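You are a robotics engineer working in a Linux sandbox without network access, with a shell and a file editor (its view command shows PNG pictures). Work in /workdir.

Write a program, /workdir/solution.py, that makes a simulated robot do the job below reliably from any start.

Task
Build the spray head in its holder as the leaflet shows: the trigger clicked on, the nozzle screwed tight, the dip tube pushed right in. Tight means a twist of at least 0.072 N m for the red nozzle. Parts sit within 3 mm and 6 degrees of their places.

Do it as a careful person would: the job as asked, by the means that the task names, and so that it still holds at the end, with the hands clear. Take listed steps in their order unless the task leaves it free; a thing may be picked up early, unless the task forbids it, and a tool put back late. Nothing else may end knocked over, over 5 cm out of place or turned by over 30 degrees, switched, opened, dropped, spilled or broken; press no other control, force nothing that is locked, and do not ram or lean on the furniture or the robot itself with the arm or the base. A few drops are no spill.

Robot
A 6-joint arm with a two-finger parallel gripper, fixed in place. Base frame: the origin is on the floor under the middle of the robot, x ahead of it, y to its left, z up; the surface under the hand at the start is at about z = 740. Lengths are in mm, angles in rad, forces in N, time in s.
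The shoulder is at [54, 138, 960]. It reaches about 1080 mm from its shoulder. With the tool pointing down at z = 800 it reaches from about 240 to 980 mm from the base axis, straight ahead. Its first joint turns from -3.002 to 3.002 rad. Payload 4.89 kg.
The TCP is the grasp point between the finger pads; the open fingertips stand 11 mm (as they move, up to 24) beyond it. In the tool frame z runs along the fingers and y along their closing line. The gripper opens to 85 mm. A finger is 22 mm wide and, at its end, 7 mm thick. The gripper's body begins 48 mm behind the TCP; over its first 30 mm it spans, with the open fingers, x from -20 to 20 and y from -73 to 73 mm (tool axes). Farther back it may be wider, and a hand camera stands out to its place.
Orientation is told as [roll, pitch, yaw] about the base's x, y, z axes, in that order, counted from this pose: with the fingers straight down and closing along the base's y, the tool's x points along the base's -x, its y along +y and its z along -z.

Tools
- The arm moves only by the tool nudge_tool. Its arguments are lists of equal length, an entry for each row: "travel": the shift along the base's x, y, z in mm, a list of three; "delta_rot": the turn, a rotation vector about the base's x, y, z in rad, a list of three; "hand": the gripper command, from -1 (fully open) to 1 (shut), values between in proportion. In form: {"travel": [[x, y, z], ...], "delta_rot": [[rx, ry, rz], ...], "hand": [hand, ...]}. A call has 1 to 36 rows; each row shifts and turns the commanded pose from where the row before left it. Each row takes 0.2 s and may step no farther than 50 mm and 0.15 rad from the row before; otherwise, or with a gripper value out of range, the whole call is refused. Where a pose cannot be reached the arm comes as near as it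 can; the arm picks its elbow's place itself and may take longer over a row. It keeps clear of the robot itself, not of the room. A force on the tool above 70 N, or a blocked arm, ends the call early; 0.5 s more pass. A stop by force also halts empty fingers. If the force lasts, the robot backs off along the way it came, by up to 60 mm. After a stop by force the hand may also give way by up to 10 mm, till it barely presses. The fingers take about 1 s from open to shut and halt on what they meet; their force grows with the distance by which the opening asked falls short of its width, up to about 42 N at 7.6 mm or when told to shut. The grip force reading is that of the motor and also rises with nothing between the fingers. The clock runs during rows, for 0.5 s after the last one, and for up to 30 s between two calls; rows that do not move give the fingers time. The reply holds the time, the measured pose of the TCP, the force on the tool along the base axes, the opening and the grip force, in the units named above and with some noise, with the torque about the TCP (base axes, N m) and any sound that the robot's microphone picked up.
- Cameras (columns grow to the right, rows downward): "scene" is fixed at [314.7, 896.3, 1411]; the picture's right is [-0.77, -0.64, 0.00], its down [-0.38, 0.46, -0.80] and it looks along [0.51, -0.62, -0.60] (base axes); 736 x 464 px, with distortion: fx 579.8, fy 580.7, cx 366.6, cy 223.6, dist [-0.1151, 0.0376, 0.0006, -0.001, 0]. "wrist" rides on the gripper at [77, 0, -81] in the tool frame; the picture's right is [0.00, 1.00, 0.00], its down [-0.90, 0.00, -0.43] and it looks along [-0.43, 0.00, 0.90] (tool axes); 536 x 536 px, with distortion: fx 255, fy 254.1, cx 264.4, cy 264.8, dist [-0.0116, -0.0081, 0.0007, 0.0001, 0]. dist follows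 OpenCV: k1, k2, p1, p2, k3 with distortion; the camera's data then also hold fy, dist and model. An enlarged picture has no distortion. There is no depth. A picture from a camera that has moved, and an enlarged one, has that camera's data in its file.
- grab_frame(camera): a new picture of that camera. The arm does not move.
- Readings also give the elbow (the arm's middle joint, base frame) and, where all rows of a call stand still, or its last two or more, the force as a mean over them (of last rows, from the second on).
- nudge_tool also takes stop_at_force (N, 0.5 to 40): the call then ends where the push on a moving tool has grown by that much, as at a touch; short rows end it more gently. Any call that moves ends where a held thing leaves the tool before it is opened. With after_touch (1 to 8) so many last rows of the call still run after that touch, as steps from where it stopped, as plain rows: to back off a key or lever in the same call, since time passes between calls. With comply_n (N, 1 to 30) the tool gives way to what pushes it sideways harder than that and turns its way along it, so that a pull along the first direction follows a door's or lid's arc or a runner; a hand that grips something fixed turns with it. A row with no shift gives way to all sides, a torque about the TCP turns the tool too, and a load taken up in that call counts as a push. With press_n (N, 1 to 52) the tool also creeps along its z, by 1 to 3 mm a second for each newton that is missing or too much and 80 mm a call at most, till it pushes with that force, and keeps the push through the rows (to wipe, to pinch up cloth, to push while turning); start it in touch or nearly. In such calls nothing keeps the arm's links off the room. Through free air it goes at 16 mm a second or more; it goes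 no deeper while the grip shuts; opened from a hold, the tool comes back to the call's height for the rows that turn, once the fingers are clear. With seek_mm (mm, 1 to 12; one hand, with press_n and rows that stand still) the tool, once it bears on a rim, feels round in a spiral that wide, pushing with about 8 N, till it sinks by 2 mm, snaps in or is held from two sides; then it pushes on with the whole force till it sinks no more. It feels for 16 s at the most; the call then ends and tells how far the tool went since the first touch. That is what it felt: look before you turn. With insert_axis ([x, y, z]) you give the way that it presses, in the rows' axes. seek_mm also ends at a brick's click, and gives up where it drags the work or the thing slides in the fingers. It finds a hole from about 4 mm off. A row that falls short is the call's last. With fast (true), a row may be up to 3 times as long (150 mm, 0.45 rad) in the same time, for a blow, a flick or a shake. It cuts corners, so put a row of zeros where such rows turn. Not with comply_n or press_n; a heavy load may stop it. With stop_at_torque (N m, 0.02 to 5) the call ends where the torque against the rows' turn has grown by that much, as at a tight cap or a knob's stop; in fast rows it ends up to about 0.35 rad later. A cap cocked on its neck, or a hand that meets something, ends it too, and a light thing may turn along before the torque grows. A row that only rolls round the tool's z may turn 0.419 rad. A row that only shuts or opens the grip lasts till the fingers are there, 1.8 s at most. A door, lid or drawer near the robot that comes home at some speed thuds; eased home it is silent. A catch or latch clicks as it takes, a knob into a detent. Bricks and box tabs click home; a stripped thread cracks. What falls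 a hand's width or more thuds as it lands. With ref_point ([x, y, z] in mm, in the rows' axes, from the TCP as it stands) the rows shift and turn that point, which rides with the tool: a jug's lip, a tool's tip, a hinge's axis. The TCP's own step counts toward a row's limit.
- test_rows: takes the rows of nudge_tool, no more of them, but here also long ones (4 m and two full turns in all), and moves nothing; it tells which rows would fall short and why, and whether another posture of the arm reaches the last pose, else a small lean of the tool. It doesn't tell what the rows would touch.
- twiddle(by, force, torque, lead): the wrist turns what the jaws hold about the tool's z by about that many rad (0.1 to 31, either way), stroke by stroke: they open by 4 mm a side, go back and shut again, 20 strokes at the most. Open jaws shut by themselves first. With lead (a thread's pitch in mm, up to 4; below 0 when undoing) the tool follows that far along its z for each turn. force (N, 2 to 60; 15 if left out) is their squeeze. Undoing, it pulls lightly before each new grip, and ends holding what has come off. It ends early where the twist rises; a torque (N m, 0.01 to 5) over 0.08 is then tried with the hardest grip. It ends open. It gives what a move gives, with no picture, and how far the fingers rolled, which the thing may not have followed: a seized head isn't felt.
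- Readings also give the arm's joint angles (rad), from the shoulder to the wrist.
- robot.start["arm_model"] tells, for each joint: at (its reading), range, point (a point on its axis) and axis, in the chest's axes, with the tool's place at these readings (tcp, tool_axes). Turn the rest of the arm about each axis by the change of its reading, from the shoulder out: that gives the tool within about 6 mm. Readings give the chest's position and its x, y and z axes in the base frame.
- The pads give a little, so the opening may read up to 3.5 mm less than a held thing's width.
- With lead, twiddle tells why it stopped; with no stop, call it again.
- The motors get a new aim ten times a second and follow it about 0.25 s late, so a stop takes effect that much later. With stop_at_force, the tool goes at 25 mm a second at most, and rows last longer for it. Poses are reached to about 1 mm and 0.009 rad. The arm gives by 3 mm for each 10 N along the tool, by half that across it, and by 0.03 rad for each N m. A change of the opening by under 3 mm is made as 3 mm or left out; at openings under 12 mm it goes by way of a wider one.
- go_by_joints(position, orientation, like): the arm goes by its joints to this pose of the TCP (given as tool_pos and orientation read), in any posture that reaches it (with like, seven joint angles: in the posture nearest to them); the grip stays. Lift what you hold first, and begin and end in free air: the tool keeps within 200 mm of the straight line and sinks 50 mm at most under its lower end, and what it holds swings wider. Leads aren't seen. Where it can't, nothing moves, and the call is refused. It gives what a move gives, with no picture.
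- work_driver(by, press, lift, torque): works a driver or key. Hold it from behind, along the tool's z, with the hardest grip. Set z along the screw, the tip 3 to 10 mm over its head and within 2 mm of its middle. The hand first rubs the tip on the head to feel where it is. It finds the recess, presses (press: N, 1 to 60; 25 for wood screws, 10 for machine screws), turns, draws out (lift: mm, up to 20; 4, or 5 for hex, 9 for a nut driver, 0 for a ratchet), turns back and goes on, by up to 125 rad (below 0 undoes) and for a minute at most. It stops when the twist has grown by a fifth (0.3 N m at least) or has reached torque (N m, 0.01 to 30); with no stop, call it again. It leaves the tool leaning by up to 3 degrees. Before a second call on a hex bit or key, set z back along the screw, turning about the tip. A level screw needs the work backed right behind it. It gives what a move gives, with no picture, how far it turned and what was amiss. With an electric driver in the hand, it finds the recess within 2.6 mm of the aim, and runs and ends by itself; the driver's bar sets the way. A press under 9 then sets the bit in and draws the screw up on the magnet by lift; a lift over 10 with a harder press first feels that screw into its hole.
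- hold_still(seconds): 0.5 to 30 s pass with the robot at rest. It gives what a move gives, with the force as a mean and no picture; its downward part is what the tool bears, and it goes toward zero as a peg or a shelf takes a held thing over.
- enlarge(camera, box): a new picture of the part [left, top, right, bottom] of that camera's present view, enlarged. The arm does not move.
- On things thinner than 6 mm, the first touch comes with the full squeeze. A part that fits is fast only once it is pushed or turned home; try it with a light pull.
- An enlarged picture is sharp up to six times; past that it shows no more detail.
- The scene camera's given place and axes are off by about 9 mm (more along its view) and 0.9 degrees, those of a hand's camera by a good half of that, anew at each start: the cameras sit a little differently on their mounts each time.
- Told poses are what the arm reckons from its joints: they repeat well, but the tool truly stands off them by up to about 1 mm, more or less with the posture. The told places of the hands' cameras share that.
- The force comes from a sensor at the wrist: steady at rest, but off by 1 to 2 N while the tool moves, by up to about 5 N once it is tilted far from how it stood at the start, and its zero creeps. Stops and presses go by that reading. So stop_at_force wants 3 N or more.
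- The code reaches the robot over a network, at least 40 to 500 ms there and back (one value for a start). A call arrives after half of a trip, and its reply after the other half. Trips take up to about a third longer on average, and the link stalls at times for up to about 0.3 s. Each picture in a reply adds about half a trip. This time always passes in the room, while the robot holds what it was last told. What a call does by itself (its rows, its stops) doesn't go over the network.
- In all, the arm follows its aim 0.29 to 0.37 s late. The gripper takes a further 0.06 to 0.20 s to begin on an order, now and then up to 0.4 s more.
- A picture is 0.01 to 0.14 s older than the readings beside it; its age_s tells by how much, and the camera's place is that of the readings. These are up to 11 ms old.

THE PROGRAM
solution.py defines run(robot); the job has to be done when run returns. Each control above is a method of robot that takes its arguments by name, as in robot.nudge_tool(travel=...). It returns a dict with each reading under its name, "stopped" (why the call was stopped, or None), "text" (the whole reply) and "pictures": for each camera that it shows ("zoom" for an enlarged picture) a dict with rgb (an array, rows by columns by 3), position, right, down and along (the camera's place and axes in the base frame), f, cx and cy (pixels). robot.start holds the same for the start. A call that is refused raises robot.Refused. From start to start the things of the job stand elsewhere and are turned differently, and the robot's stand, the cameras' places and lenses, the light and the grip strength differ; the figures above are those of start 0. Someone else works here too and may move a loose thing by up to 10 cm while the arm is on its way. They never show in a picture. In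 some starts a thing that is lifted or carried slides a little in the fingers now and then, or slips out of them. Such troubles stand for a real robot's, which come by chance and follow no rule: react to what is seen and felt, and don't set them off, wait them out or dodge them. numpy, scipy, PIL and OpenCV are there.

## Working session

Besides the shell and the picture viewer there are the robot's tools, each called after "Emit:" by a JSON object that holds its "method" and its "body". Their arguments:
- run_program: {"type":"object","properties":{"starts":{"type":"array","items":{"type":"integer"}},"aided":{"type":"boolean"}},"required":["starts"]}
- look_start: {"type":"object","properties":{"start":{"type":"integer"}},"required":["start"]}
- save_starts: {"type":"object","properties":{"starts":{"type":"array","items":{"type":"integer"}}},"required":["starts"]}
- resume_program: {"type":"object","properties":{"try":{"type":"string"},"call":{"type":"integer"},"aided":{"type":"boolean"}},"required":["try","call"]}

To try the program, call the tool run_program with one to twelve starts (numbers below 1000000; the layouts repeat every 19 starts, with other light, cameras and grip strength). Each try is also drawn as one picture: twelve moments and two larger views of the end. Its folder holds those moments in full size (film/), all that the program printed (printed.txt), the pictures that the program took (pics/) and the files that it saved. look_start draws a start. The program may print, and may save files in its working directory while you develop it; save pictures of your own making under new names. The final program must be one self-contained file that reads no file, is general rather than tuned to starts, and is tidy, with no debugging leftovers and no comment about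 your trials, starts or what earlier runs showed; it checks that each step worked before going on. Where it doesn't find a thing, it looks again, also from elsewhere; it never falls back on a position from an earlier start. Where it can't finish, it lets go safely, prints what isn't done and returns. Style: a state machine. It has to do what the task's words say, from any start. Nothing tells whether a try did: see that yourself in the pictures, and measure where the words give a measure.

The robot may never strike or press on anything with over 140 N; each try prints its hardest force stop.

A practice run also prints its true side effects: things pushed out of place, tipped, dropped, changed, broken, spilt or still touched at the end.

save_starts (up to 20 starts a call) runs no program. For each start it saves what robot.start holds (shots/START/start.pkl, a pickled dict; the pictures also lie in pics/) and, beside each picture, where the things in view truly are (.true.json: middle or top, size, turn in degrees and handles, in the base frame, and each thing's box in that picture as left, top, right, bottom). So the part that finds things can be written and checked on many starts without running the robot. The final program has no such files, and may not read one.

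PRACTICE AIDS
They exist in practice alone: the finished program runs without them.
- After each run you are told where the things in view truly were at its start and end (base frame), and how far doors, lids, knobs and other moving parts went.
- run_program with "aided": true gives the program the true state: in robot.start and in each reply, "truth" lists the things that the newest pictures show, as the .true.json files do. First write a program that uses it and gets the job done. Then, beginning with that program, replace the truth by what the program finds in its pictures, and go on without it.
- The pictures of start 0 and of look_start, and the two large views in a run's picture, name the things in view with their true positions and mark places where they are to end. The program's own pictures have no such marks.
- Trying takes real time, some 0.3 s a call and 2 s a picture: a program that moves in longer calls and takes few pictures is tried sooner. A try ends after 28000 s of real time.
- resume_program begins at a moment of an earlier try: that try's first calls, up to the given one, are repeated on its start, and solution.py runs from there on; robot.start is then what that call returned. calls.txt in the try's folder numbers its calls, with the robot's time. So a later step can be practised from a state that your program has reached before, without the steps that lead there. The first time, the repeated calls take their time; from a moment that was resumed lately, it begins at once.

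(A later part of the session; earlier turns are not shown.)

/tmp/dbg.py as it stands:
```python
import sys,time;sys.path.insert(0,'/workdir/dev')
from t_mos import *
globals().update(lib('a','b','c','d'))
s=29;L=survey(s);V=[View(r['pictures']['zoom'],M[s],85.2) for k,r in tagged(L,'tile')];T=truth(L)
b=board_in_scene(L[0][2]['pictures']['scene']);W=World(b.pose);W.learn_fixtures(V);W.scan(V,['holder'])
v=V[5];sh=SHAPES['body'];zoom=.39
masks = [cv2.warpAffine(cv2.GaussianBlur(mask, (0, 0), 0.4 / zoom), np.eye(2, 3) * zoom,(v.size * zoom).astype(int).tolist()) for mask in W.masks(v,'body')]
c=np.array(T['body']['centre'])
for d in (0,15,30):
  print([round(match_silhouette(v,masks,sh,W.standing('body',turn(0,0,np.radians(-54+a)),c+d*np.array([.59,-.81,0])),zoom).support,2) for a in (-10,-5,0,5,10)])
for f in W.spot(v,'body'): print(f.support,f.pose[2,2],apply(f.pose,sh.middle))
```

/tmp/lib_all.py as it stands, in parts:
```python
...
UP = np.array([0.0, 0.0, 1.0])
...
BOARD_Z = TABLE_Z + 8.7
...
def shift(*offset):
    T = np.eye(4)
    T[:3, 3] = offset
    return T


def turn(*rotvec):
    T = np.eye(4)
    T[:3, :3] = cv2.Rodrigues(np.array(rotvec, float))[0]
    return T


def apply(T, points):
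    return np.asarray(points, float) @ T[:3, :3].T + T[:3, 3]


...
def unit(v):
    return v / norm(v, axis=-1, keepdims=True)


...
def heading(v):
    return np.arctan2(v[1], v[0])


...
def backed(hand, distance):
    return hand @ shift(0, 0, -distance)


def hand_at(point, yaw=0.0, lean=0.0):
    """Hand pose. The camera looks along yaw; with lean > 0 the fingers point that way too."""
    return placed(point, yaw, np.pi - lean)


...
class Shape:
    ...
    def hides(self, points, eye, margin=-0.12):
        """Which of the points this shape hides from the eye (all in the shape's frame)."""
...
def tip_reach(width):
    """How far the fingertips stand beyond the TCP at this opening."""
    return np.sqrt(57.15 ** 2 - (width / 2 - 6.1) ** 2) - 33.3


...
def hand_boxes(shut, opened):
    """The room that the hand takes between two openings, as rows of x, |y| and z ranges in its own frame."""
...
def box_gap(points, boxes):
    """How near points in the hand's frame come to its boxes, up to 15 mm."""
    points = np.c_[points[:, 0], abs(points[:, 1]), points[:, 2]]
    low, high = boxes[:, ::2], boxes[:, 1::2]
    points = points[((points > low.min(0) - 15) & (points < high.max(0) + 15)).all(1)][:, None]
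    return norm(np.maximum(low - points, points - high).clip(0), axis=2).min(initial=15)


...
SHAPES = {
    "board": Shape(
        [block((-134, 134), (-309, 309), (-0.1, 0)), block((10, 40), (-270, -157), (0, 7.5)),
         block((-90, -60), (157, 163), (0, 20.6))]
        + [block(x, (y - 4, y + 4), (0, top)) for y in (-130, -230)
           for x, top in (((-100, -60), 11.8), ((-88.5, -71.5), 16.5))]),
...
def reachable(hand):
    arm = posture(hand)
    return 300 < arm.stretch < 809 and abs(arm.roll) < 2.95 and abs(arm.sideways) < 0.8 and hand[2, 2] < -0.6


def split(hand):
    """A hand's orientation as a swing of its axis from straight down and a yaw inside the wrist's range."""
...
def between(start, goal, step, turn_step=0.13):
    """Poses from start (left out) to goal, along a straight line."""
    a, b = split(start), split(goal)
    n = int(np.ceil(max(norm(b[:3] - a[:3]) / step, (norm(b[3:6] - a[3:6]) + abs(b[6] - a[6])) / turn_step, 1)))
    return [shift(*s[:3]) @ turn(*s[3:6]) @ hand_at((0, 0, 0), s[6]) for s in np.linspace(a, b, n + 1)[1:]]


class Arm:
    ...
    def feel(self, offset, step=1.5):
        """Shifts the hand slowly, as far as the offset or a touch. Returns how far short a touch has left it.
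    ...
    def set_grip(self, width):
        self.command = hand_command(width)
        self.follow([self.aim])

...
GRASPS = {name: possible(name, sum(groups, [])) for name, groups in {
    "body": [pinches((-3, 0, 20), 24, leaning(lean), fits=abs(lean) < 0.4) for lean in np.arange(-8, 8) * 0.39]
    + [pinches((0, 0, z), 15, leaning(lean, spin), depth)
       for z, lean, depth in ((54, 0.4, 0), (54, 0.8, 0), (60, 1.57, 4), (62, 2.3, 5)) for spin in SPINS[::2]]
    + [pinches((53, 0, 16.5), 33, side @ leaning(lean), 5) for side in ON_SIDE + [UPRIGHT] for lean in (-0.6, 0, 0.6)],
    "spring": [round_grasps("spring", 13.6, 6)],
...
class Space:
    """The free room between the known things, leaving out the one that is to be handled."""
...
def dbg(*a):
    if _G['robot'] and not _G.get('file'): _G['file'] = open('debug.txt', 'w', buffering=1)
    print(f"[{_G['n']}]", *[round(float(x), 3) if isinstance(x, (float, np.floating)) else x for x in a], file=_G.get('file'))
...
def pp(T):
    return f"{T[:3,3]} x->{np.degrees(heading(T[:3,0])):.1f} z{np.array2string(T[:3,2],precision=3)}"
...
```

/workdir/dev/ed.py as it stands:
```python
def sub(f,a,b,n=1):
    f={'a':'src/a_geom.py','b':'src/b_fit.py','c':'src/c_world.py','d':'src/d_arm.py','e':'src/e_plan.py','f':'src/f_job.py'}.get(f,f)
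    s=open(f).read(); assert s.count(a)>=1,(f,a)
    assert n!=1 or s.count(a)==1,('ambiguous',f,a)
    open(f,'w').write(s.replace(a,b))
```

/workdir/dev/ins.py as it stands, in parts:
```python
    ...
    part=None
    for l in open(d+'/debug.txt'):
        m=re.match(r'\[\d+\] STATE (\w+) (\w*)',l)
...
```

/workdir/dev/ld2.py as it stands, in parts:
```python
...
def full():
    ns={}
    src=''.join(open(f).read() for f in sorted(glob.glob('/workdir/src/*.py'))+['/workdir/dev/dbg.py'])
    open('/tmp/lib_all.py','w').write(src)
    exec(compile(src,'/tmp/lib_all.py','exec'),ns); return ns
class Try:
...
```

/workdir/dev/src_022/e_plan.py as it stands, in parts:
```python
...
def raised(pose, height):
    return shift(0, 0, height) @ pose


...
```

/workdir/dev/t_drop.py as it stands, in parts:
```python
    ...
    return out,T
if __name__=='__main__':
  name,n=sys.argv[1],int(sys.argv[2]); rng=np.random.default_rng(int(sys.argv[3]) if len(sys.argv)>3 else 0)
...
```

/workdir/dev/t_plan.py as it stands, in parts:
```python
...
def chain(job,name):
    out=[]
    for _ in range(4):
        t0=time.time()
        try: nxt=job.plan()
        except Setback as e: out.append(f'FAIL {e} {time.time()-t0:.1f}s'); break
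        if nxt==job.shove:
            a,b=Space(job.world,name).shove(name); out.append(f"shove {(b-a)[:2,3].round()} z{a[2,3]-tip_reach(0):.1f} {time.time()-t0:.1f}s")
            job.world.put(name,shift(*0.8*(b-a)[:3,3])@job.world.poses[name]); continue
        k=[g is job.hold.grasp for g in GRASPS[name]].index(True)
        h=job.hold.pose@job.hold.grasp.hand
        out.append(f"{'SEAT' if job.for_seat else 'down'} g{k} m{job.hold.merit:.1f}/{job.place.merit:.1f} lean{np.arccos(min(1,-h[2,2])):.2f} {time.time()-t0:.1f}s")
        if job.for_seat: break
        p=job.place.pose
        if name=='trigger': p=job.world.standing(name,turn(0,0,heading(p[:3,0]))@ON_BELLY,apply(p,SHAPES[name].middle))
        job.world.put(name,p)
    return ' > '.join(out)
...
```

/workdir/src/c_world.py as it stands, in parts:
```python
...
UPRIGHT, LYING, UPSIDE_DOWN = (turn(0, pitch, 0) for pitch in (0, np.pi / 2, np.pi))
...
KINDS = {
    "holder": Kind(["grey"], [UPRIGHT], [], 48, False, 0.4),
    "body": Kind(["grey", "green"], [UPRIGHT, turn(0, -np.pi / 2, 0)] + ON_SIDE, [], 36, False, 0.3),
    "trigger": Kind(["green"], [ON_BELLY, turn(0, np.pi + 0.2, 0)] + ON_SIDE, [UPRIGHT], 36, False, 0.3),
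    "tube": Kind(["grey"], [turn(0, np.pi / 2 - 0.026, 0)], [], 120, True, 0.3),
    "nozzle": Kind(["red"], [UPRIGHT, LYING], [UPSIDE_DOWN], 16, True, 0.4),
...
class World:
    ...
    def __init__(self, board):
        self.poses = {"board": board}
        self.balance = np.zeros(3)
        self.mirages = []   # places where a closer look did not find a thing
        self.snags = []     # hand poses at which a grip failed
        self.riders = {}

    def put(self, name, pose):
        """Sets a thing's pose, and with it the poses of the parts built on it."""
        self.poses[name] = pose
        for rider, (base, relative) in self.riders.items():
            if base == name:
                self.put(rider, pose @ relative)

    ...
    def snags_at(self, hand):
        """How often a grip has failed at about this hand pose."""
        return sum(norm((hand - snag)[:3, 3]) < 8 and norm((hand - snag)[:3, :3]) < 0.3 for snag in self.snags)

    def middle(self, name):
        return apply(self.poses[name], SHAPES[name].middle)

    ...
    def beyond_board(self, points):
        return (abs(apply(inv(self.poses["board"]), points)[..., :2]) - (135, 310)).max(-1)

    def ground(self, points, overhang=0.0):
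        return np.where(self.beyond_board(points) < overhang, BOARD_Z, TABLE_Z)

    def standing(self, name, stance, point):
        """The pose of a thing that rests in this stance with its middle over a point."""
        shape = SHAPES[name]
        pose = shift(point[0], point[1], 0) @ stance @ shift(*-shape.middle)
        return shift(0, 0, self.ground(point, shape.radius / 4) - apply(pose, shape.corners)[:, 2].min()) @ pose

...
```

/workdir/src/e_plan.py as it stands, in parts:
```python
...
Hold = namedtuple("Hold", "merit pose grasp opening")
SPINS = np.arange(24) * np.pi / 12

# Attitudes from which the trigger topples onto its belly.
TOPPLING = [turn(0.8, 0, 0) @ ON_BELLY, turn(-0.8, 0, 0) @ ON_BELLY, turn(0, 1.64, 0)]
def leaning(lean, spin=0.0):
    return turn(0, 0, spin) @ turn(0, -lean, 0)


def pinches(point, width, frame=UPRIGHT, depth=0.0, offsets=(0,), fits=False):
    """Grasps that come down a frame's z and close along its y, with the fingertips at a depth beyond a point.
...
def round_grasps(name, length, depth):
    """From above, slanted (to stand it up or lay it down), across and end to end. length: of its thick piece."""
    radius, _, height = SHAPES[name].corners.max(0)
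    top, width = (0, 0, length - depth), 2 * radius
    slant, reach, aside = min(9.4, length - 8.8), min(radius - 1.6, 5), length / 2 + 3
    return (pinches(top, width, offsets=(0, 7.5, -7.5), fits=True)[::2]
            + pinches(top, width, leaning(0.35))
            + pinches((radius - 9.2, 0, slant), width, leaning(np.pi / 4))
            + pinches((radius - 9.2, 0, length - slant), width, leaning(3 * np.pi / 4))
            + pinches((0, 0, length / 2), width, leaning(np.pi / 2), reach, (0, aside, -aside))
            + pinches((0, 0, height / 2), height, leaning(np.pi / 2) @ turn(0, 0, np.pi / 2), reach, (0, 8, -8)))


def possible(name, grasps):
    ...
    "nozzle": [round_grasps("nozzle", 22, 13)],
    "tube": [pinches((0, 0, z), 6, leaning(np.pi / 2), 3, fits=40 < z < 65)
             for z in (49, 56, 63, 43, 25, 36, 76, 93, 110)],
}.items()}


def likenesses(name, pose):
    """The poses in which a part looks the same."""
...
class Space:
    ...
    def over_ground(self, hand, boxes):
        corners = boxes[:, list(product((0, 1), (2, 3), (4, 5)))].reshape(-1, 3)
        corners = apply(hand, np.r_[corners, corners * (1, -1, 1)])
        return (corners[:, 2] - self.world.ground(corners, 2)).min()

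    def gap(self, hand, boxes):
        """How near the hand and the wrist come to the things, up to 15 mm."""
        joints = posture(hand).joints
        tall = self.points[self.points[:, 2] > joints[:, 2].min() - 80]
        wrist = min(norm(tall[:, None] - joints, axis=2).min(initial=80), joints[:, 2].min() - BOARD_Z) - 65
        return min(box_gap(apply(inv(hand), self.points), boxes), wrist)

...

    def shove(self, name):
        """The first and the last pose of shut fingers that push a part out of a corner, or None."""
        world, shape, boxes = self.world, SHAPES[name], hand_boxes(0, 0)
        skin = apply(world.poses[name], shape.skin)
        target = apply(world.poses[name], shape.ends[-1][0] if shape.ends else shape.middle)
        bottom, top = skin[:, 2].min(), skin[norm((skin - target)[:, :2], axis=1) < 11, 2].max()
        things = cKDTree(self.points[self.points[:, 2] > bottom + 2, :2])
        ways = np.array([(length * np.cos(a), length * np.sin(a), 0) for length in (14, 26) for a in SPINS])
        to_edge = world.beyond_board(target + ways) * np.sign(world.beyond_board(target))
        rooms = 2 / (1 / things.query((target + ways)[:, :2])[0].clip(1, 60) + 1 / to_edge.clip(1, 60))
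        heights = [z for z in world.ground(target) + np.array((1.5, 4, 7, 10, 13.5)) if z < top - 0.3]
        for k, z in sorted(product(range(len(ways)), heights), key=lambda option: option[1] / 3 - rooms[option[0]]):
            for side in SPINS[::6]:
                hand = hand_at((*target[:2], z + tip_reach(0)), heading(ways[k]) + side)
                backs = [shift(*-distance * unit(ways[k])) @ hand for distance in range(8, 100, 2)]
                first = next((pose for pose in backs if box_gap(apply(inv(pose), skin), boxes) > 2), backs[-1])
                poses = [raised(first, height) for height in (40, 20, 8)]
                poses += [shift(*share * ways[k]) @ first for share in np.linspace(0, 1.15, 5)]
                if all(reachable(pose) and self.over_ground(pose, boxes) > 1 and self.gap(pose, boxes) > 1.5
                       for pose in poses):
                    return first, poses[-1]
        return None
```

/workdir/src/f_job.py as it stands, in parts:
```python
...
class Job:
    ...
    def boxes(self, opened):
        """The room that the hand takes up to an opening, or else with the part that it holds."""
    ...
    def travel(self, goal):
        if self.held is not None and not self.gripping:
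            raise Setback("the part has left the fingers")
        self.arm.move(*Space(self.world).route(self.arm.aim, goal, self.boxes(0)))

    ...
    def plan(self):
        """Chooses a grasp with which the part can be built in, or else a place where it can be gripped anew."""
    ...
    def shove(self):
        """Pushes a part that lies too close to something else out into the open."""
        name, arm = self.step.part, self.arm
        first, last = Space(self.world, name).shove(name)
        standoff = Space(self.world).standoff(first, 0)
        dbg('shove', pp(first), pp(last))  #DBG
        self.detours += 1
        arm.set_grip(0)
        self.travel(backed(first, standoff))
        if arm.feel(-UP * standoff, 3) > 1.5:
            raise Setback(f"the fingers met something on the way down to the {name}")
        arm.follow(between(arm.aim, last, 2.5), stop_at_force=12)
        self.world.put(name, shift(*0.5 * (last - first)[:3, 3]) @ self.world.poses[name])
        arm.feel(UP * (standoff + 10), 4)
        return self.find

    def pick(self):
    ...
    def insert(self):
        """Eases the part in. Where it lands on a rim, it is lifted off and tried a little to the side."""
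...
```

```bash
cd /workdir && cat > dev/t_mc.py <<'EOF'
"""Random resting poses of a dropped part: does the planner find a way?"""
import sys,time,pickle,glob; sys.path.insert(0,'/workdir/dev')
from ld2 import *
ns=full(); ns['dbg']=lambda *a:None
globals().update(ns)
def states(run,name):
    T=Try(ns,run)
    for line in open(T.dir+'/debug.txt'):
        if f'STATE plan {name} ' in line:
            return T,int(line[1:line.index(']')])
def cases(name,n,seed=0,spread=60):
    rng=np.random.default_rng(seed); out=[]
    runs=[os.path.basename(d) for d in sorted(glob.glob('/workdir/runs/035_*'))]
    jobs=[]
    for r in runs:
        s=states(r,name)
        if s: jobs.append((r,s))
    while len(out)<n:
        r,(T,c)=jobs[len(out)%len(jobs)]
        job=T.job(c); w=job.world
        a,b=w.middle(name),apply(job.seat,SHAPES[name].middle)
        p=a+(b-a)*rng.uniform(0,1)+rng.normal(0,spread/2,3)
        st=KINDS[name].stances+KINDS[name].postures
        st=st[rng.integers(len(st))] if not KINDS[name].is_round or rng.random()<0.3 or name=='tube' else LYING
        pose=w.standing(name,turn(0,0,rng.uniform(0,6.3))@st,p)
        sp=Space(w,name); skin=apply(pose,SHAPES[name].skin)
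        if w.beyond_board(skin).max()>0: continue
        if cKDTree(sp.points).query(skin)[0].min()<1.8: continue
        if any(SHAPES[o].hides(apply(inv(w.poses[o]),skin[::9]),apply(inv(w.poses[o]),p+UP*3000)).any() for o in ('holder','leaflet') if o in w.poses): continue
        w.put(name,pose); job.detours=1; out.append((r,job))
    return out
def pushed(job,name,a,b):
    """crude outcome of a shove"""
    w=job.world; sp=Space(w,name); tree=cKDTree(sp.points); boxes=hand_boxes(0,0); pose=w.poses[name]; sh=SHAPES[name]
    way=unit((b-a)[:3,3])
    for h in between(a,b,1.0):
        skin=apply(pose,sh.skin)
        q=apply(inv(h),skin); q[:,1]=abs(q[:,1])
        d=norm(np.maximum(boxes[:,::2]-q[:,None],q[:,None]-boxes[:,1::2]).clip(0),axis=2).min(1)
        if d.min()>0: continue
        c=skin[d==0].mean(0); m=apply(pose,sh.middle); r=(c-m)*(1,1,0); k2=(sh.radius**2)/3
        n=way
        t=np.cross(r,n)[2]; v=1/(1+t*t/k2); om=v*t/k2
        new=shift(*(m+v*n))@turn(0,0,om)@shift(*-m)@pose
        if tree.query(apply(new,sh.skin))[0].min()<0.9: break
        pose=new
    return pose
def chain(job,name):
    out=[]
    for _ in range(9):
        t0=time.time()
        try: nxt=job.plan()
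        except Setback as e: out.append(f'FAIL {e} {time.time()-t0:.1f}s'); break
        if nxt==job.shove:
            a,b=Space(job.world,name).shove(name); job.detours+=1; job.world.snags.append(a)
            m=job.world.middle(name); job.world.put(name,pushed(job,name,a,b))
            out.append(f"shove {(b-a)[:2,3].round()} z{a[2,3]-tip_reach(0):.1f} moved {norm(job.world.middle(name)-m):.0f} {time.time()-t0:.1f}s"); continue
        k=[g is job.hold.grasp for g in GRASPS[name]].index(True)
        h=job.hold.pose@job.hold.grasp.hand
        out.append(f"{'SEAT' if job.for_seat else 'down'} g{k} m{job.hold.merit:.1f}/{job.place.merit:.1f} lean{np.arccos(min(1,-h[2,2])):.2f} {time.time()-t0:.1f}s")
        break
    return ' > '.join(out)
if __name__=='__main__':
    name,n=sys.argv[1],int(sys.argv[2]); only=[int(a) for a in sys.argv[3:]]
    res=[]
    for i,(r,job) in enumerate(cases(name,n)):
        if only and i not in only: continue
        m=job.world.middle(name).round(); c=chain(job,name); res.append(c)
        if 'FAIL' in c or 'shove' in c or only: print(i,r,m,c,flush=True)
    print(name,len(res),'fail',sum('FAIL' in c for c in res),'shove',sum('shove' in c for c in res),'seat',sum(c.startswith('SEAT') for c in res))
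EOF
export OMP_NUM_THREADS=1 OPENBLAS_NUM_THREADS=1
(timeout 550 python3 dev/t_mc.py tube 80 > /tmp/mc_tube.txt 2>&1 &  timeout 550 python3 dev/t_mc.py pin 80 > /tmp/mc_pin.txt 2>&1; wait); cat /tmp/mc_tube.txt /tmp/mc_pin.txt
```

```text
12 035_start111 [622. 194. 754.] shove [ 21. -21.] z758.7 moved 8 3.3s > shove [  8. -29.] z752.7 moved 0 1.6s > shove [  8. -29.] z752.7 moved 0 1.6s > shove [  8. -29.] z752.7 moved 0 1.6s > shove [  8. -29.] z752.7 moved 0 1.7s > shove [  8. -29.] z752.7 moved 0 1.6s > FAIL there is no room to grip the tube 1.3s
21 035_start120 [637. 284. 754.] shove [  0. -30.] z758.7 moved 7 2.4s > shove [ -8. -29.] z750.2 moved 0 0.7s > shove [ -8. -29.] z750.2 moved 0 0.7s > shove [ -8. -29.] z750.2 moved 0 0.7s > shove [ -8. -29.] z750.2 moved 0 0.7s > shove [ -8. -29.] z750.2 moved 0 0.7s > FAIL there is no room to grip the tube 0.8s
57 035_start120 [678. 315. 754.] shove [-21. -21.] z750.2 moved 6 1.6s > down g16 m2.5/11.1 lean0.03 1.6s
74 035_start113 [583. 215. 754.] shove [  0. -16.] z750.2 moved 17 1.2s > SEAT g5 m2.7/6.0 lean0.03 0.4s
75 035_start114 [687. 243. 754.] shove [14.  8.] z750.2 moved 1 5.4s > shove [14.  8.] z750.2 moved 0 4.1s > shove [14.  8.] z750.2 moved 0 4.4s > shove [14.  8.] z750.2 moved 0 4.1s > shove [14.  8.] z750.2 moved 0 3.9s > shove [14.  8.] z750.2 moved 0 4.7s > FAIL there is no room to grip the tube 1.5s
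76 035_start115 [571. 230. 754.] shove [  0. -30.] z758.7 moved 4 2.9s > shove [  8. -29.] z750.2 moved 0 1.4s > shove [  8. -29.] z750.2 moved 0 1.2s > shove [  8. -29.] z750.2 moved 0 1.1s > shove [  8. -29.] z750.2 moved 0 1.1s > shove [  8. -29.] z750.2 moved 0 1.1s > FAIL there is no room to grip the tube 1.6s
tube 80 fail 4 shove 6 seat 60
13 035_start112 [691. 462. 753.] shove [ 0. 16.] z755.7 moved 7 15.5s > down g6 m4.4/10.5 lean0.79 3.5s
43 035_start118 [612. 219. 753.] shove [16.  4.] z750.2 moved 11 11.6s > shove [16.  0.] z752.7 moved 2 11.1s > shove [ 8. 14.] z755.7 moved 0 15.1s > shove [ 8. 14.] z755.7 moved 0 12.1s > shove [ 8. 14.] z755.7 moved 0 11.8s > shove [ 8. 14.] z755.7 moved 0 12.7s > FAIL there is no room to grip the pin 1.3s
58 035_start121 [870. 449. 753.] FAIL there is no room to grip the pin 6.0s
70 035_start121 [846. 476. 753.] shove [ 0. 16.] z750.2 moved 12 7.2s > FAIL there is no room to grip the pin 3.7s
pin 80 fail 3 shove 3 seat 6
```

```bash
cd /workdir && cat > dev/t_mcd.py <<'EOF'
import sys; sys.path.insert(0,'/workdir/dev')
from t_mc import *
def top(job,name,k=2.2,S=440):
    w=job.world; m=w.middle(name); im=np.full((S,S,3),255,np.uint8)
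    f=lambda P:np.c_[S/2-(P[:,1]-m[1])*k,S/2-(P[:,0]-m[0])*k].astype(np.int32)
    items=[(apply(p,s)[:,2].max(),o,apply(p,s)) for o,p in w.poses.items() for s in SHAPES[o].solids]
    for z,o,P in sorted(items,key=lambda t:t[0]):
        g=int(np.clip(230-(z-748)*2,0,255)); c=(0,0,255) if o==name else (g,g,g)
        h=cv2.convexHull(f(P)); cv2.fillPoly(im,[h],c); cv2.polylines(im,[h],True,(0,0,0))
    return im
if __name__=='__main__':
    ims=[]
    for a in sys.argv[1:]:
        name,ids=a.split(':'); ids=[int(i) for i in ids.split(',')]; C=cases(name,max(ids)+1)
        for i in ids:
            im=top(C[i][1],name); cv2.putText(im,f'{name} {i}',(5,20),0,0.6,(255,0,0),2); ims.append(im)
    while len(ims)%4: ims.append(0*ims[0])
    cv2.imwrite('/tmp/mc.png',np.vstack([np.hstack(ims[i:i+4]) for i in range(0,len(ims),4)]))
EOF
export OMP_NUM_THREADS=1 OPENBLAS_NUM_THREADS=1; python3 dev/t_mcd.py tube:12,21,75,76 pin:13,43,58,70
(timeout 500 python3 dev/t_mc.py trigger 50 > /tmp/mc_trigger.txt 2>&1 &  timeout 500 python3 dev/t_mc.py nozzle 70 > /tmp/mc_nozzle.txt 2>&1; wait); cat /tmp/mc_trigger.txt /tmp/mc_nozzle.txt
```

```text
9 035_start120 [584. 386. 764.] shove [-30.   0.] z758.7 moved 13 11.5s > shove [-15.  26.] z758.7 moved 27 3.7s > SEAT g0 m7.0/3.9 lean0.00 0.2s
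10 035_start121 [746. 574. 756.] shove [26. 15.] z750.2 moved 24 0.6s > down g15 m7.0/9.7 lean0.00 3.7s
22 035_start121 [748. 639. 760.] shove [16.  0.] z750.2 moved 6 0.3s > shove [16.  4.] z750.2 moved 9 0.6s > shove [14.  8.] z750.2 moved 13 1.0s > FAIL there is no room to grip the trigger 21.9s
23 035_start122 [627. 406. 764.] shove [ -8. -29.] z758.7 moved 23 17.3s > shove [-29.  -8.] z758.7 moved 27 4.4s > SEAT g0 m6.1/3.2 lean0.00 0.2s
32 035_start119 [559. 464. 760.] shove [15. 26.] z750.2 moved 23 0.5s > down g30 m6.0/7.5 lean0.00 2.7s
35 035_start122 [628. 415. 756.] shove [-21.  21.] z758.7 moved 22 9.8s > down g22 m2.1/12.6 lean0.07 2.3s
44 035_start119 [521. 513. 756.] shove [26. 15.] z750.2 moved 23 3.0s > down g15 m6.3/10.0 lean0.00 8.5s
46 035_start121 [773. 629. 760.] shove [16.  4.] z750.2 moved 9 0.6s > FAIL there is no room to grip the trigger 14.9s
trigger 50 fail 2 shove 8 seat 13
nozzle 70 fail 0 shove 0 seat 6
```

View /tmp/mc.png

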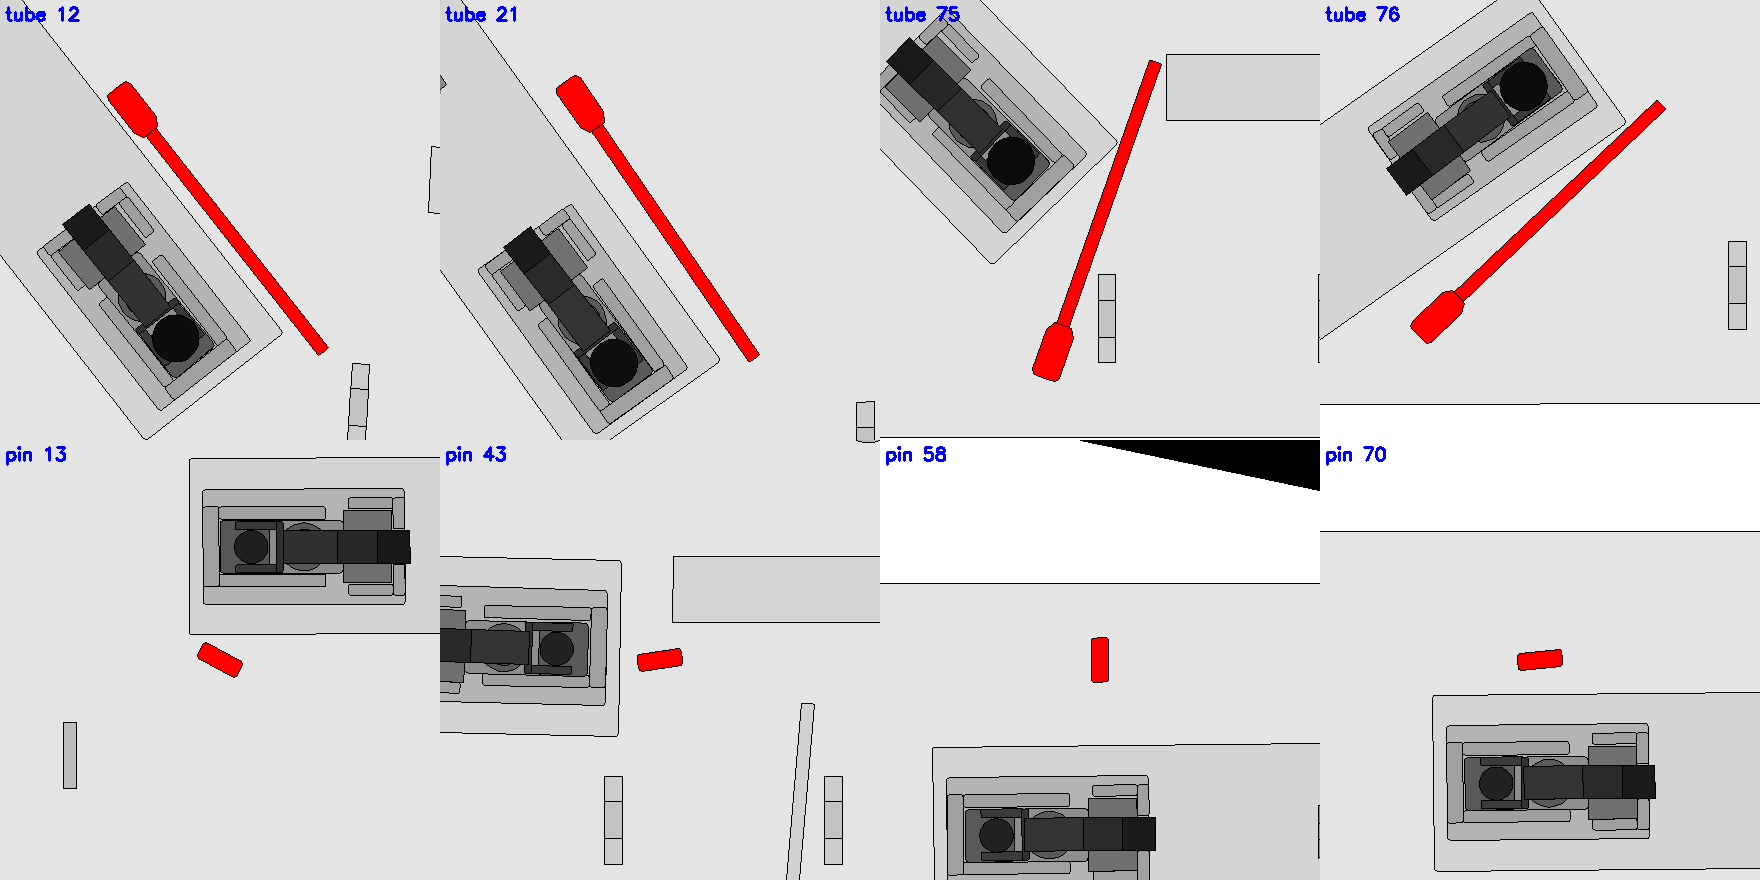

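```bash
cd /workdir && rm -rf dev/src_035 && cp -r src dev/src_035 && cat dev/ed.py && python3 - <<'EOF'
import sys; sys.path.insert(0,'dev')
from ed import sub
s=open('src/e_plan.py').read()
a=s.index('    def shove(self, name):')
s=s[:a]+'''    def ways_out(self, name):
        """Where a part might be pushed: a point on it, at the fingertips' height, and its shift. The best first."""
        world, shape, options = self.world, SHAPES[name], []
        skin = apply(world.poses[name], shape.skin)
        low, tall = (cKDTree(self.points[self.points[:, 2] > skin[:, 2].min() + z, :2]) for z in (2, 60))
        targets = apply(world.poses[name], [end for end, _ in shape.ends] or [shape.middle])
        for target, length, angle in product(targets, (14, 26), SPINS):
            way, off = length * np.array((np.cos(angle), np.sin(angle), 0)), norm((skin - target)[:, :2], axis=1)
            contacts = [(low.query((skin[off < 40] + share * way)[:, :2])[0] < 2).mean() for share in (0, 0.3, 0.6)]
            goal = target + way
            gaps = [low.query(goal[:2])[0], tall.query(goal[:2])[0] / 2, (REACH - norm(goal[:2])) / 2,
                    world.beyond_board(goal) * np.sign(world.beyond_board(target))]
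            room = 4 / (1 / np.clip(gaps, 1, 60)).sum() - (norm(goal[:2]) - REACH).clip(0) / 10
            options += [(room - z / 3, (*target[:2], z), way)
                        for z in world.ground(target) + np.array((1.5, 4, 7, 10, 13.5))
                        if z < skin[off < 11, 2].max() - 0.3 and max(contacts) < contacts[0] + 0.02]
        return [option[1:] for option in sorted(options, key=lambda option: -option[0])]

    def shove(self, name):
        """The first and the last pose of shut fingers that push a part out of a corner, or None."""
        skin, boxes = apply(self.world.poses[name], SHAPES[name].skin), hand_boxes(0, 0)
        for (point, way), lean, side in product(self.ways_out(name), (0, 0.45, -0.45), SPINS[::6]):
            hand = raised(backed(hand_at(point, heading(way) + side, lean), tip_reach(0)), 11 * abs(np.sin(lean)))
            if not reachable(hand):
                continue
            backs = (shift(*-distance * unit(way)) @ hand for distance in range(8, 50, 2))
            first = next((pose for pose in backs if box_gap(apply(inv(pose), skin), boxes) > 2), hand)
            pushes = [shift(*share * way) @ first for share in np.linspace(0, 1.15, 5)]
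            gaps = [box_gap(apply(inv(pose), skin), boxes) for pose in pushes[:3]]
            if gaps[0] > 2 and gaps[2] == 0 and not self.world.snags_at(first) and all(
                    reachable(pose) and self.over_ground(pose, boxes) > 1 and self.gap(pose, boxes) > 1.5
                    for pose in pushes + [backed(first, distance) for distance in (8, 20, 40)]):
                return first, pushes[-1]
        return None
'''
open('src/e_plan.py','w').write(s)
sub('e','''SPINS = np.arange(24) * np.pi / 12
''','''SPINS = np.arange(24) * np.pi / 12
REACH = 960  # from the base axis, with the fingers straight down on the board
''')
sub('e','''    "tube": [pinches((0, 0, z), 6, leaning(np.pi / 2), 3, fits=40 < z < 65)
             for z in (49, 56, 63, 43, 25, 36, 76, 93, 110)],
''','''    "tube": [pinches((0, 0, z), 6, leaning(np.pi / 2), 3, fits=40 < z < 65)
             for z in (49, 56, 63, 43, 25, 36, 76, 93, 110, 8)]
    + [pinches((0, 0, z), width, leaning(np.pi / 2 + lean), depth) for z, width, lean, depth in (
        (35, 6, 0.45, -1), (35, 6, -0.45, -1), (105, 6, 0.45, 0), (105, 6, -0.45, 0),
        (143, 12.9, 0, 4), (143, 12.9, -0.45, 1), (146, 12.9, -0.8, -2))],
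''')
sub('e','''            + pinches((0, 0, length / 2), width, leaning(np.pi / 2), reach, (0, aside, -aside))
''','''            + pinches((0, 0, length / 2), width, leaning(np.pi / 2), reach, (0, aside, -aside))
            + pinches((radius - 5.7, 0, length / 2 + 2), width, leaning(np.pi / 2 - 0.4))
            + pinches((radius - 5.7, 0, length / 2 - 2), width, leaning(np.pi / 2 + 0.4))
''')
EOF
export OMP_NUM_THREADS=1 OPENBLAS_NUM_THREADS=1
python3 - <<'EOF'
import sys; sys.path.insert(0,'/workdir/dev')
from t_mc import *
for k,v in GRASPS.items(): print(k,len(v))
for n in ('tube','pin','nozzle'):
  for i,g in enumerate(GRASPS[n]):
    if i%2==0: print(n,i,g.hand[:3,3].round(1),g.hand[:3,2].round(2),g.width)
for r in range(900,1000,10): print(r,reachable(hand_at((r*.85,r*.527,BOARD_Z+25),0.5)),end='; ')
EOF
```

```text
def sub(f,a,b,n=1):
    f={'a':'src/a_geom.py','b':'src/b_fit.py','c':'src/c_world.py','d':'src/d_arm.py','e':'src/e_plan.py','f':'src/f_job.py'}.get(f,f)
    s=open(f).read(); assert s.count(a)>=1,(f,a)
    assert n!=1 or s.count(a)==1,('ambiguous',f,a)
    open(f,'w').write(s.replace(a,b))
body 114
spring 25
piston 25
trigger 38
pin 25
nozzle 25
tube 34
tube 0 [-20.8   0.   49. ] [1. 0. 0.] 6
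tube 2 [-20.8   0.   56. ] [1. 0. 0.] 6
tube 4 [-20.8   0.   63. ] [1. 0. 0.] 6
tube 6 [-20.8   0.   43. ] [1. 0. 0.] 6
tube 8 [-20.8   0.   25. ] [1. 0. 0.] 6
tube 10 [-20.8   0.   36. ] [1. 0. 0.] 6
tube 12 [-20.8   0.   76. ] [1. 0. 0.] 6
tube 14 [-20.8   0.   93. ] [1. 0. 0.] 6
tube 16 [-20.8   0.  110. ] [1. 0. 0.] 6
tube 18 [-20.8   0.    8. ] [1. 0. 0.] 6
tube 20 [-22.3   0.   24.2] [0.9  0.   0.43] 6
tube 22 [-22.3   0.   45.8] [ 0.9   0.   -0.43] 6
tube 24 [-21.4   0.   94.7] [0.9  0.   0.43] 6
tube 26 [-21.4   0.  115.3] [ 0.9   0.   -0.43] 6
tube 28 [-19.8   0.  143. ] [1. 0. 0.] 12.9
tube 30 [-20.6   0.  152.9] [ 0.9   0.   -0.43] 12.9
tube 32 [-18.    0.  164.5] [ 0.7   0.   -0.72] 12.9
pin 0 [-0.   0.  39.6] [ 0.  0. -1.] 8.0
pin 2 [ 7.5  0.  39.6] [ 0.  0. -1.] 8.0
pin 4 [-8.2  0.  38.2] [ 0.34  0.   -0.94] 8.0
pin 6 [-22.    0.   26.2] [ 0.71  0.   -0.71] 8.0
pin 8 [-22.    0.   -6.2] [0.71 0.   0.71] 8.0
pin 10 [-21.4   0.   10. ] [1. 0. 0.] 8.0
pin 12 [-21.4   0.   -3. ] [1. 0. 0.] 8.0
pin 14 [-21.4   0.   23. ] [1. 0. 0.] 8.0
pin 16 [-23.6   0.   21.3] [ 0.92  0.   -0.39] 8.0
pin 18 [-23.6   0.   -1.3] [0.92 0.   0.39] 8.0
pin 20 [-21.3  -0.   10. ] [ 1.  0. -0.] 20.0
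pin 22 [-21.3  -8.   10. ] [ 1.  0. -0.] 20.0
pin 24 [-21.3   8.   10. ] [ 1.  0. -0.] 20.0
nozzle 0 [-0.   0.  32.7] [ 0.  0. -1.] 21.0
nozzle 2 [ 7.5  0.  32.7] [ 0.  0. -1.] 21.0
nozzle 4 [-8.1  0.  31.2] [ 0.34  0.   -0.94] 21.0
nozzle 6 [-15.4   0.   26.1] [ 0.71  0.   -0.71] 21.0
nozzle 8 [-15.4   0.   -4.1] [0.71 0.   0.71] 21.0
nozzle 10 [-18.7   0.   11. ] [1. 0. 0.] 21.0
nozzle 12 [-18.7   0.   -3. ] [1. 0. 0.] 21.0
nozzle 14 [-18.7   0.   25. ] [1. 0. 0.] 21.0
nozzle 16 [-17.    0.   22.2] [ 0.92  0.   -0.39] 21.0
nozzle 18 [-17.    0.   -0.2] [0.92 0.   0.39] 21.0
nozzle 20 [-18.6  -0.   11. ] [ 1.  0. -0.] 22.0
nozzle 22 [-18.6  -8.   11. ] [ 1.  0. -0.] 22.0
nozzle 24 [-18.6   8.   11. ] [ 1.  0. -0.] 22.0
900 True; 910 True; 920 True; 930 True; 940 True; 950 True; 960 True; 970 False; 980 False; 990 False; 
```

```bash
cd /workdir && python3 - <<'EOF'
import sys; sys.path.insert(0,'dev')
from ed import sub
sub('e','''(radius - 5.7, 0, length / 2 + 2), width, leaning(np.pi / 2 - 0.4)''','''(radius - 5.7, 0, length / 2 - 4), width, leaning(np.pi / 2 - 0.4)''')
sub('e','''(radius - 5.7, 0, length / 2 - 2), width, leaning(np.pi / 2 + 0.4)''','''(radius - 5.7, 0, length / 2 + 4), width, leaning(np.pi / 2 + 0.4)''')
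sub('e','''(143, 12.9, 0, 4), (143, 12.9, -0.45, 1), (146, 12.9, -0.8, -2))],''','''(143, 12.9, 0, 4), (139, 12.9, -0.45, 1), (135, 12.9, -0.8, -2))],''')
sub('f','''        first, last = Space(self.world, name).shove(name)
        standoff = Space(self.world).standoff(first, 0)
        dbg('shove', pp(first), pp(last))  #DBG
        self.detours += 1
        arm.set_grip(0)
        self.travel(backed(first, standoff))
        if arm.feel(-UP * standoff, 3) > 1.5:
''','''        first, last = Space(self.world, name).shove(name)
        standoff = Space(self.world).standoff(first, 0)
        dbg('shove', pp(first), pp(last))  #DBG
        self.detours += 1
        self.world.snags.append(first)
        arm.set_grip(0)
        self.travel(backed(first, standoff))
        if arm.feel(first[:3, 2] * standoff, 3) > 1.5:
''')
sub('f','''        arm.feel(UP * (standoff + 10), 4)
        return self.find
''','''        arm.feel(-first[:3, 2] * (standoff + 10), 4)
        return self.find
''')
sub('c',"self.snags = []     # hand poses at which a grip failed","self.snags = []     # hand poses at which a grip has failed or a shove was tried")
sub('c','"""How often a grip has failed at about this hand pose."""','"""How often about this hand pose has been tried before."""')
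EOF
export OMP_NUM_THREADS=1 OPENBLAS_NUM_THREADS=1
(timeout 560 python3 dev/t_mc.py tube 100 > /tmp/mc_tube.txt 2>&1 &  (timeout 560 python3 dev/t_mc.py pin 80 13 43 58 70 0 1 2 3 4 5 6 7 > /tmp/mc_pin.txt 2>&1;  timeout 400 python3 dev/t_mc.py trigger 50 9 10 22 23 32 35 44 46 > /tmp/mc_trigger.txt 2>&1); wait); cat /tmp/mc_tube.txt /tmp/mc_pin.txt /tmp/mc_trigger.txt
```

```text
12 035_start111 [622. 194. 754.] shove [ 21. -21.] z758.7 moved 8 6.6s > down g28 m6.8/11.1 lean0.03 3.0s
21 035_start120 [637. 284. 754.] shove [ 21. -21.] z752.6 moved 6 4.3s > down g18 m4.1/11.2 lean0.03 2.5s
57 035_start120 [678. 315. 754.] shove [-15. -26.] z755.1 moved 3 7.0s > down g16 m2.7/11.1 lean0.03 2.1s
75 035_start114 [687. 243. 754.] shove [ 0. 30.] z761.1 moved 2 7.5s > down g29 m4.8/12.3 lean0.03 2.3s
tube 100 fail 0 shove 4 seat 76
0 035_start111 [619. 151. 753.] down g5 m4.6/11.0 lean0.79 2.4s
1 035_start112 [689. 356. 753.] down g21 m0.5/8.8 lean0.00 10.1s
2 035_start113 [635. 210. 753.] down g8 m0.1/10.5 lean0.79 2.1s
3 035_start114 [783. 235. 753.] down g6 m4.0/10.7 lean0.79 4.3s
4 035_start115 [592. 138. 753.] down g20 m2.8/10.3 lean0.00 10.7s
5 035_start116 [736. 244. 753.] down g21 m1.6/9.2 lean0.00 14.4s
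6 035_start117 [678. 369. 753.] down g8 m4.3/10.4 lean0.79 4.3s
7 035_start118 [554. 275. 753.] down g6 m4.1/10.8 lean0.79 5.2s
13 035_start112 [691. 462. 753.] shove [-15.  26.] z758.1 moved 5 10.0s > down g6 m4.4/10.4 lean0.79 4.1s
43 035_start118 [612. 219. 753.] down g15 m1.0/9.3 lean0.40 12.5s
58 035_start121 [870. 449. 753.] shove [-4. 16.] z752.6 moved 9 5.2s > shove [-4. 16.] z752.6 moved 11 5.4s > FAIL there is no room to grip the pin 7.5s
70 035_start121 [846. 476. 753.] FAIL there is no room to grip the pin 7.2s
pin 12 fail 2 shove 2 seat 0
9 035_start120 [584. 386. 764.] shove [ 0. 30.] z764.6 moved 25 19.7s > SEAT g0 m6.9/3.9 lean0.00 0.2s
10 035_start121 [746. 574. 756.] shove [-15. -26.] z752.6 moved 18 1.2s > shove [-21. -21.] z752.6 moved 18 1.2s > shove [-26. -15.] z750.2 moved 9 0.7s > shove [-21. -21.] z750.2 moved 0 0.7s > shove [-21. -21.] z750.2 moved 0 0.7s > shove [-21. -21.] z750.2 moved 0 0.6s > down g15 m0.2/9.7 lean0.00 4.7s
22 035_start121 [748. 639. 760.] shove [ -8. -29.] z752.6 moved 25 2.7s > shove [-30.   0.] z752.6 moved 17 3.1s > down g30 m6.5/4.3 lean0.00 0.7s
23 035_start122 [627. 406. 764.] shove [-29.  -8.] z764.6 moved 26 15.4s > SEAT g2 m5.5/2.6 lean0.18 0.2s
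32 035_start119 [559. 464. 760.] shove [ 8. 29.] z750.2 moved 26 1.6s > down g30 m5.9/7.4 lean0.00 3.8s
35 035_start122 [628. 415. 756.] shove [-26.  15.] z761.1 moved 22 18.9s > SEAT g2 m2.4/2.6 lean0.19 0.2s
44 035_start119 [521. 513. 756.] shove [26. 15.] z750.2 moved 23 4.5s > down g15 m6.3/10.0 lean0.00 10.4s
46 035_start121 [773. 629. 760.] shove [-21. -21.] z752.6 moved 17 2.6s > shove [-21. -21.] z752.6 moved 26 2.2s > down g34 m4.9/5.4 lean0.00 1.3s
trigger 8 fail 0 shove 8 seat 0
```

```bash
cd /workdir && export OMP_NUM_THREADS=1 OPENBLAS_NUM_THREADS=1; python3 dev/t_mcd.py trigger:10,22,46 pin:70 ; python3 - <<'EOF'
import sys; sys.path.insert(0,'/workdir/dev')
from t_mc import *
from collections import Counter
for i in (58,70):
  job=cases('pin',71)[i][1]; name='pin'; self=Space(job.world,name)
  print(job.world.poses['holder'][:3].round(2), job.world.poses['board'][:3].round(2), job.world.poses['leaflet'][:3].round(2))
  skin, boxes = apply(self.world.poses[name], SHAPES[name].skin), hand_boxes(0, 0)
  C=Counter()
  for (point, way), lean, side in product(self.ways_out(name), (0, 0.45, -0.45), SPINS[::6]):
    hand = raised(backed(hand_at(point, heading(way) + side, lean), tip_reach(0)), 11 * abs(np.sin(lean)))
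    if not reachable(hand): C['unreach',lean]+=1; continue
    backs = (shift(*-distance * unit(way)) @ hand for distance in range(8, 50, 2))
    first = next((pose for pose in backs if box_gap(apply(inv(pose), skin), boxes) > 2), hand)
    pushes = [shift(*share * way) @ first for share in np.linspace(0, 1.15, 5)]
    gaps = [box_gap(apply(inv(pose), skin), boxes) for pose in pushes[:3]]
    P=pushes + [backed(first, distance) for distance in (8, 20, 40)]
    if not(gaps[0] > 2 and gaps[2] == 0): C['touch',lean]+=1
    elif not all(reachable(p) for p in P): C['unreach2',lean]+=1
    elif not all(self.over_ground(p,boxes)>1 for p in P): C['ground',lean]+=1
    elif not all(self.gap(p,boxes)>1.5 for p in P): C['gap',lean]+=1
    else: C['ok',lean]+=1
  print(C)
EOF
```

```text
[[  0.01   1.    -0.   791.15]
 [ -1.     0.01   0.   419.14]
 [  0.     0.     1.   748.7 ]] [[  1.     0.    -0.   770.54]
 [ -0.     1.     0.   418.97]
 [  0.    -0.     1.   748.7 ]] [[  0.98   0.2    0.   976.09]
 [ -0.2    0.98  -0.   488.64]
 [ -0.     0.     1.   740.  ]]
Counter({('unreach', 0): 576, ('unreach', -0.45): 360, ('unreach', 0.45): 312, ('gap', 0.45): 211, ('gap', -0.45): 163, ('touch', 0.45): 42, ('touch', -0.45): 42, ('unreach2', 0.45): 6, ('unreach2', -0.45): 6, ('ok', 0.45): 5, ('ok', -0.45): 5})
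[[  0.01   1.    -0.   791.15]
 [ -1.     0.01   0.   419.14]
 [  0.     0.     1.   748.7 ]] [[  1.     0.    -0.   770.54]
 [ -0.     1.     0.   418.97]
 [  0.    -0.     1.   748.7 ]] [[  0.98   0.2    0.   976.09]
 [ -0.2    0.98  -0.   488.64]
 [ -0.     0.     1.   740.  ]]
Counter({('unreach', 0): 492, ('unreach', -0.45): 309, ('unreach', 0.45): 267, ('gap', 0.45): 179, ('gap', -0.45): 150, ('touch', 0.45): 45, ('touch', -0.45): 32, ('unreach2', 0.45): 1, ('unreach2', -0.45): 1})
```

View /tmp/mc.png

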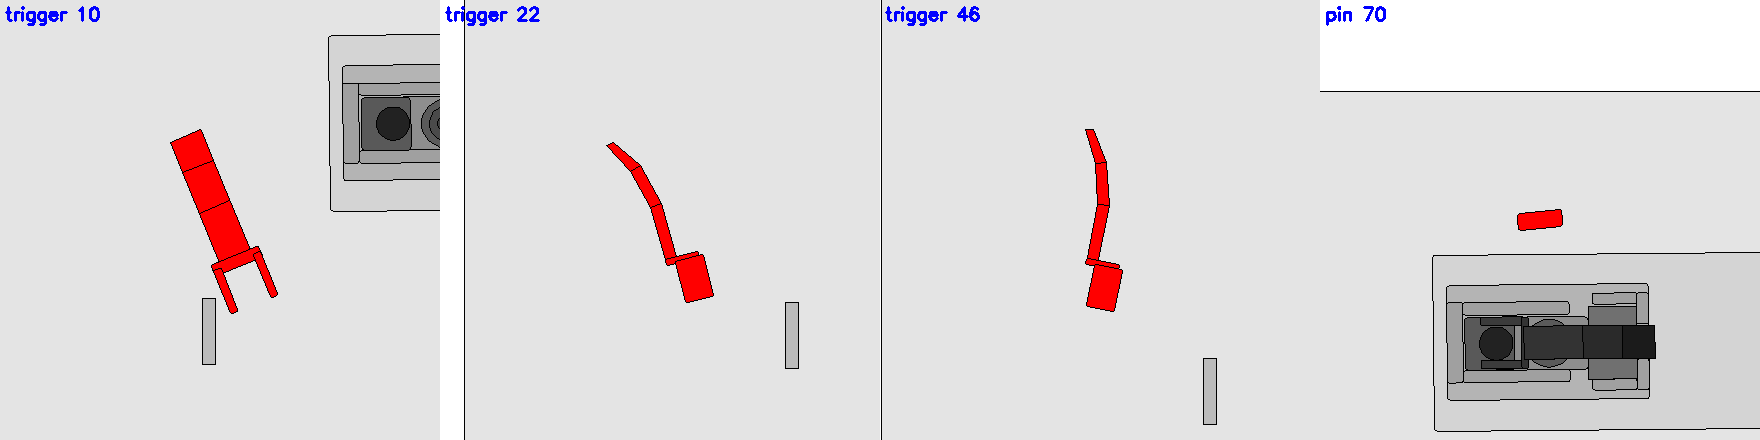

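```bash
cd /workdir && python3 - <<'EOF'
import sys; sys.path.insert(0,'dev')
from ed import sub
sub('e','''(0, 0.45, -0.45), SPINS[::6]):''','''(0, 0.2, -0.2, 0.45, -0.45), SPINS[::6]):''')
sub('e','''< 2).mean() for share in (0, 0.3, 0.6)]''','''< 2).sum() for share in (0, 0.4, 0.8)]''')
sub('e','''max(contacts) < contacts[0] + 0.02]''','''max(contacts) < 1.3 * contacts[0] + 3]''')
EOF
export OMP_NUM_THREADS=1 OPENBLAS_NUM_THREADS=1
(timeout 570 python3 dev/t_mc.py tube 160 > /tmp/mc_tube.txt 2>&1 &  (timeout 560 python3 dev/t_mc.py pin 80 13 43 58 70 > /tmp/mc_pin.txt 2>&1;  timeout 400 python3 dev/t_mc.py trigger 50 9 10 22 23 32 35 44 46 > /tmp/mc_trigger.txt 2>&1); wait); cat /tmp/mc_tube.txt /tmp/mc_pin.txt /tmp/mc_trigger.txt
```

```text
12 035_start111 [622. 194. 754.] shove [ 21. -21.] z758.7 moved 8 11.7s > down g28 m6.8/11.1 lean0.03 3.0s
21 035_start120 [637. 284. 754.] shove [ 21. -21.] z752.6 moved 6 6.8s > down g18 m4.1/11.2 lean0.03 2.5s
57 035_start120 [678. 315. 754.] shove [-15. -26.] z755.1 moved 3 11.6s > down g16 m2.7/11.1 lean0.03 2.0s
75 035_start114 [687. 243. 754.] shove [ 0. 30.] z761.1 moved 2 12.3s > down g29 m4.8/12.3 lean0.03 3.1s
tube 160 fail 0 shove 4 seat 120
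13 035_start112 [691. 462. 753.] shove [-15.  26.] z758.1 moved 5 17.5s > down g6 m4.4/10.4 lean0.79 4.4s
43 035_start118 [612. 219. 753.] down g15 m1.0/9.3 lean0.40 13.9s
58 035_start121 [870. 449. 753.] shove [-30.   0.] z754.4 moved 28 2.2s > down g12 m3.8/9.0 lean0.00 9.8s
70 035_start121 [846. 476. 753.] shove [  0. -30.] z751.9 moved 19 2.0s > down g9 m1.4/10.6 lean0.00 8.5s
pin 4 fail 0 shove 3 seat 0
9 035_start120 [584. 386. 764.] shove [ 0. 30.] z764.6 moved 25 37.6s > SEAT g0 m6.9/3.9 lean0.00 0.2s
10 035_start121 [746. 574. 756.] shove [-15. -26.] z751.9 moved 19 1.5s > shove [-21. -21.] z751.9 moved 19 1.5s > shove [-26. -15.] z750.2 moved 6 0.9s > shove [-26. -15.] z750.2 moved 0 0.7s > shove [-26. -15.] z750.2 moved 0 1.0s > shove [-26. -15.] z752.6 moved 0 1.2s > FAIL there is no room to grip the trigger 0.4s
22 035_start121 [748. 639. 760.] shove [ -8. -29.] z752.6 moved 25 3.7s > shove [-30.   0.] z751.9 moved 15 3.3s > down g30 m6.3/4.3 lean0.00 0.8s
23 035_start122 [627. 406. 764.] shove [-29.  -8.] z764.6 moved 26 26.8s > SEAT g2 m5.5/2.6 lean0.18 0.2s
32 035_start119 [559. 464. 760.] shove [ 8. 29.] z750.2 moved 26 1.8s > down g30 m5.9/7.4 lean0.00 3.9s
35 035_start122 [628. 415. 756.] shove [-26.  15.] z761.1 moved 22 31.5s > SEAT g2 m2.4/2.6 lean0.19 0.2s
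44 035_start119 [521. 513. 756.] shove [26. 15.] z750.2 moved 23 5.8s > down g15 m6.3/10.0 lean0.00 10.5s
46 035_start121 [773. 629. 760.] shove [-21. -21.] z752.6 moved 17 2.5s > shove [-21. -21.] z751.9 moved 25 2.1s > down g34 m4.9/5.4 lean0.00 1.4s
trigger 8 fail 1 shove 8 seat 0
```

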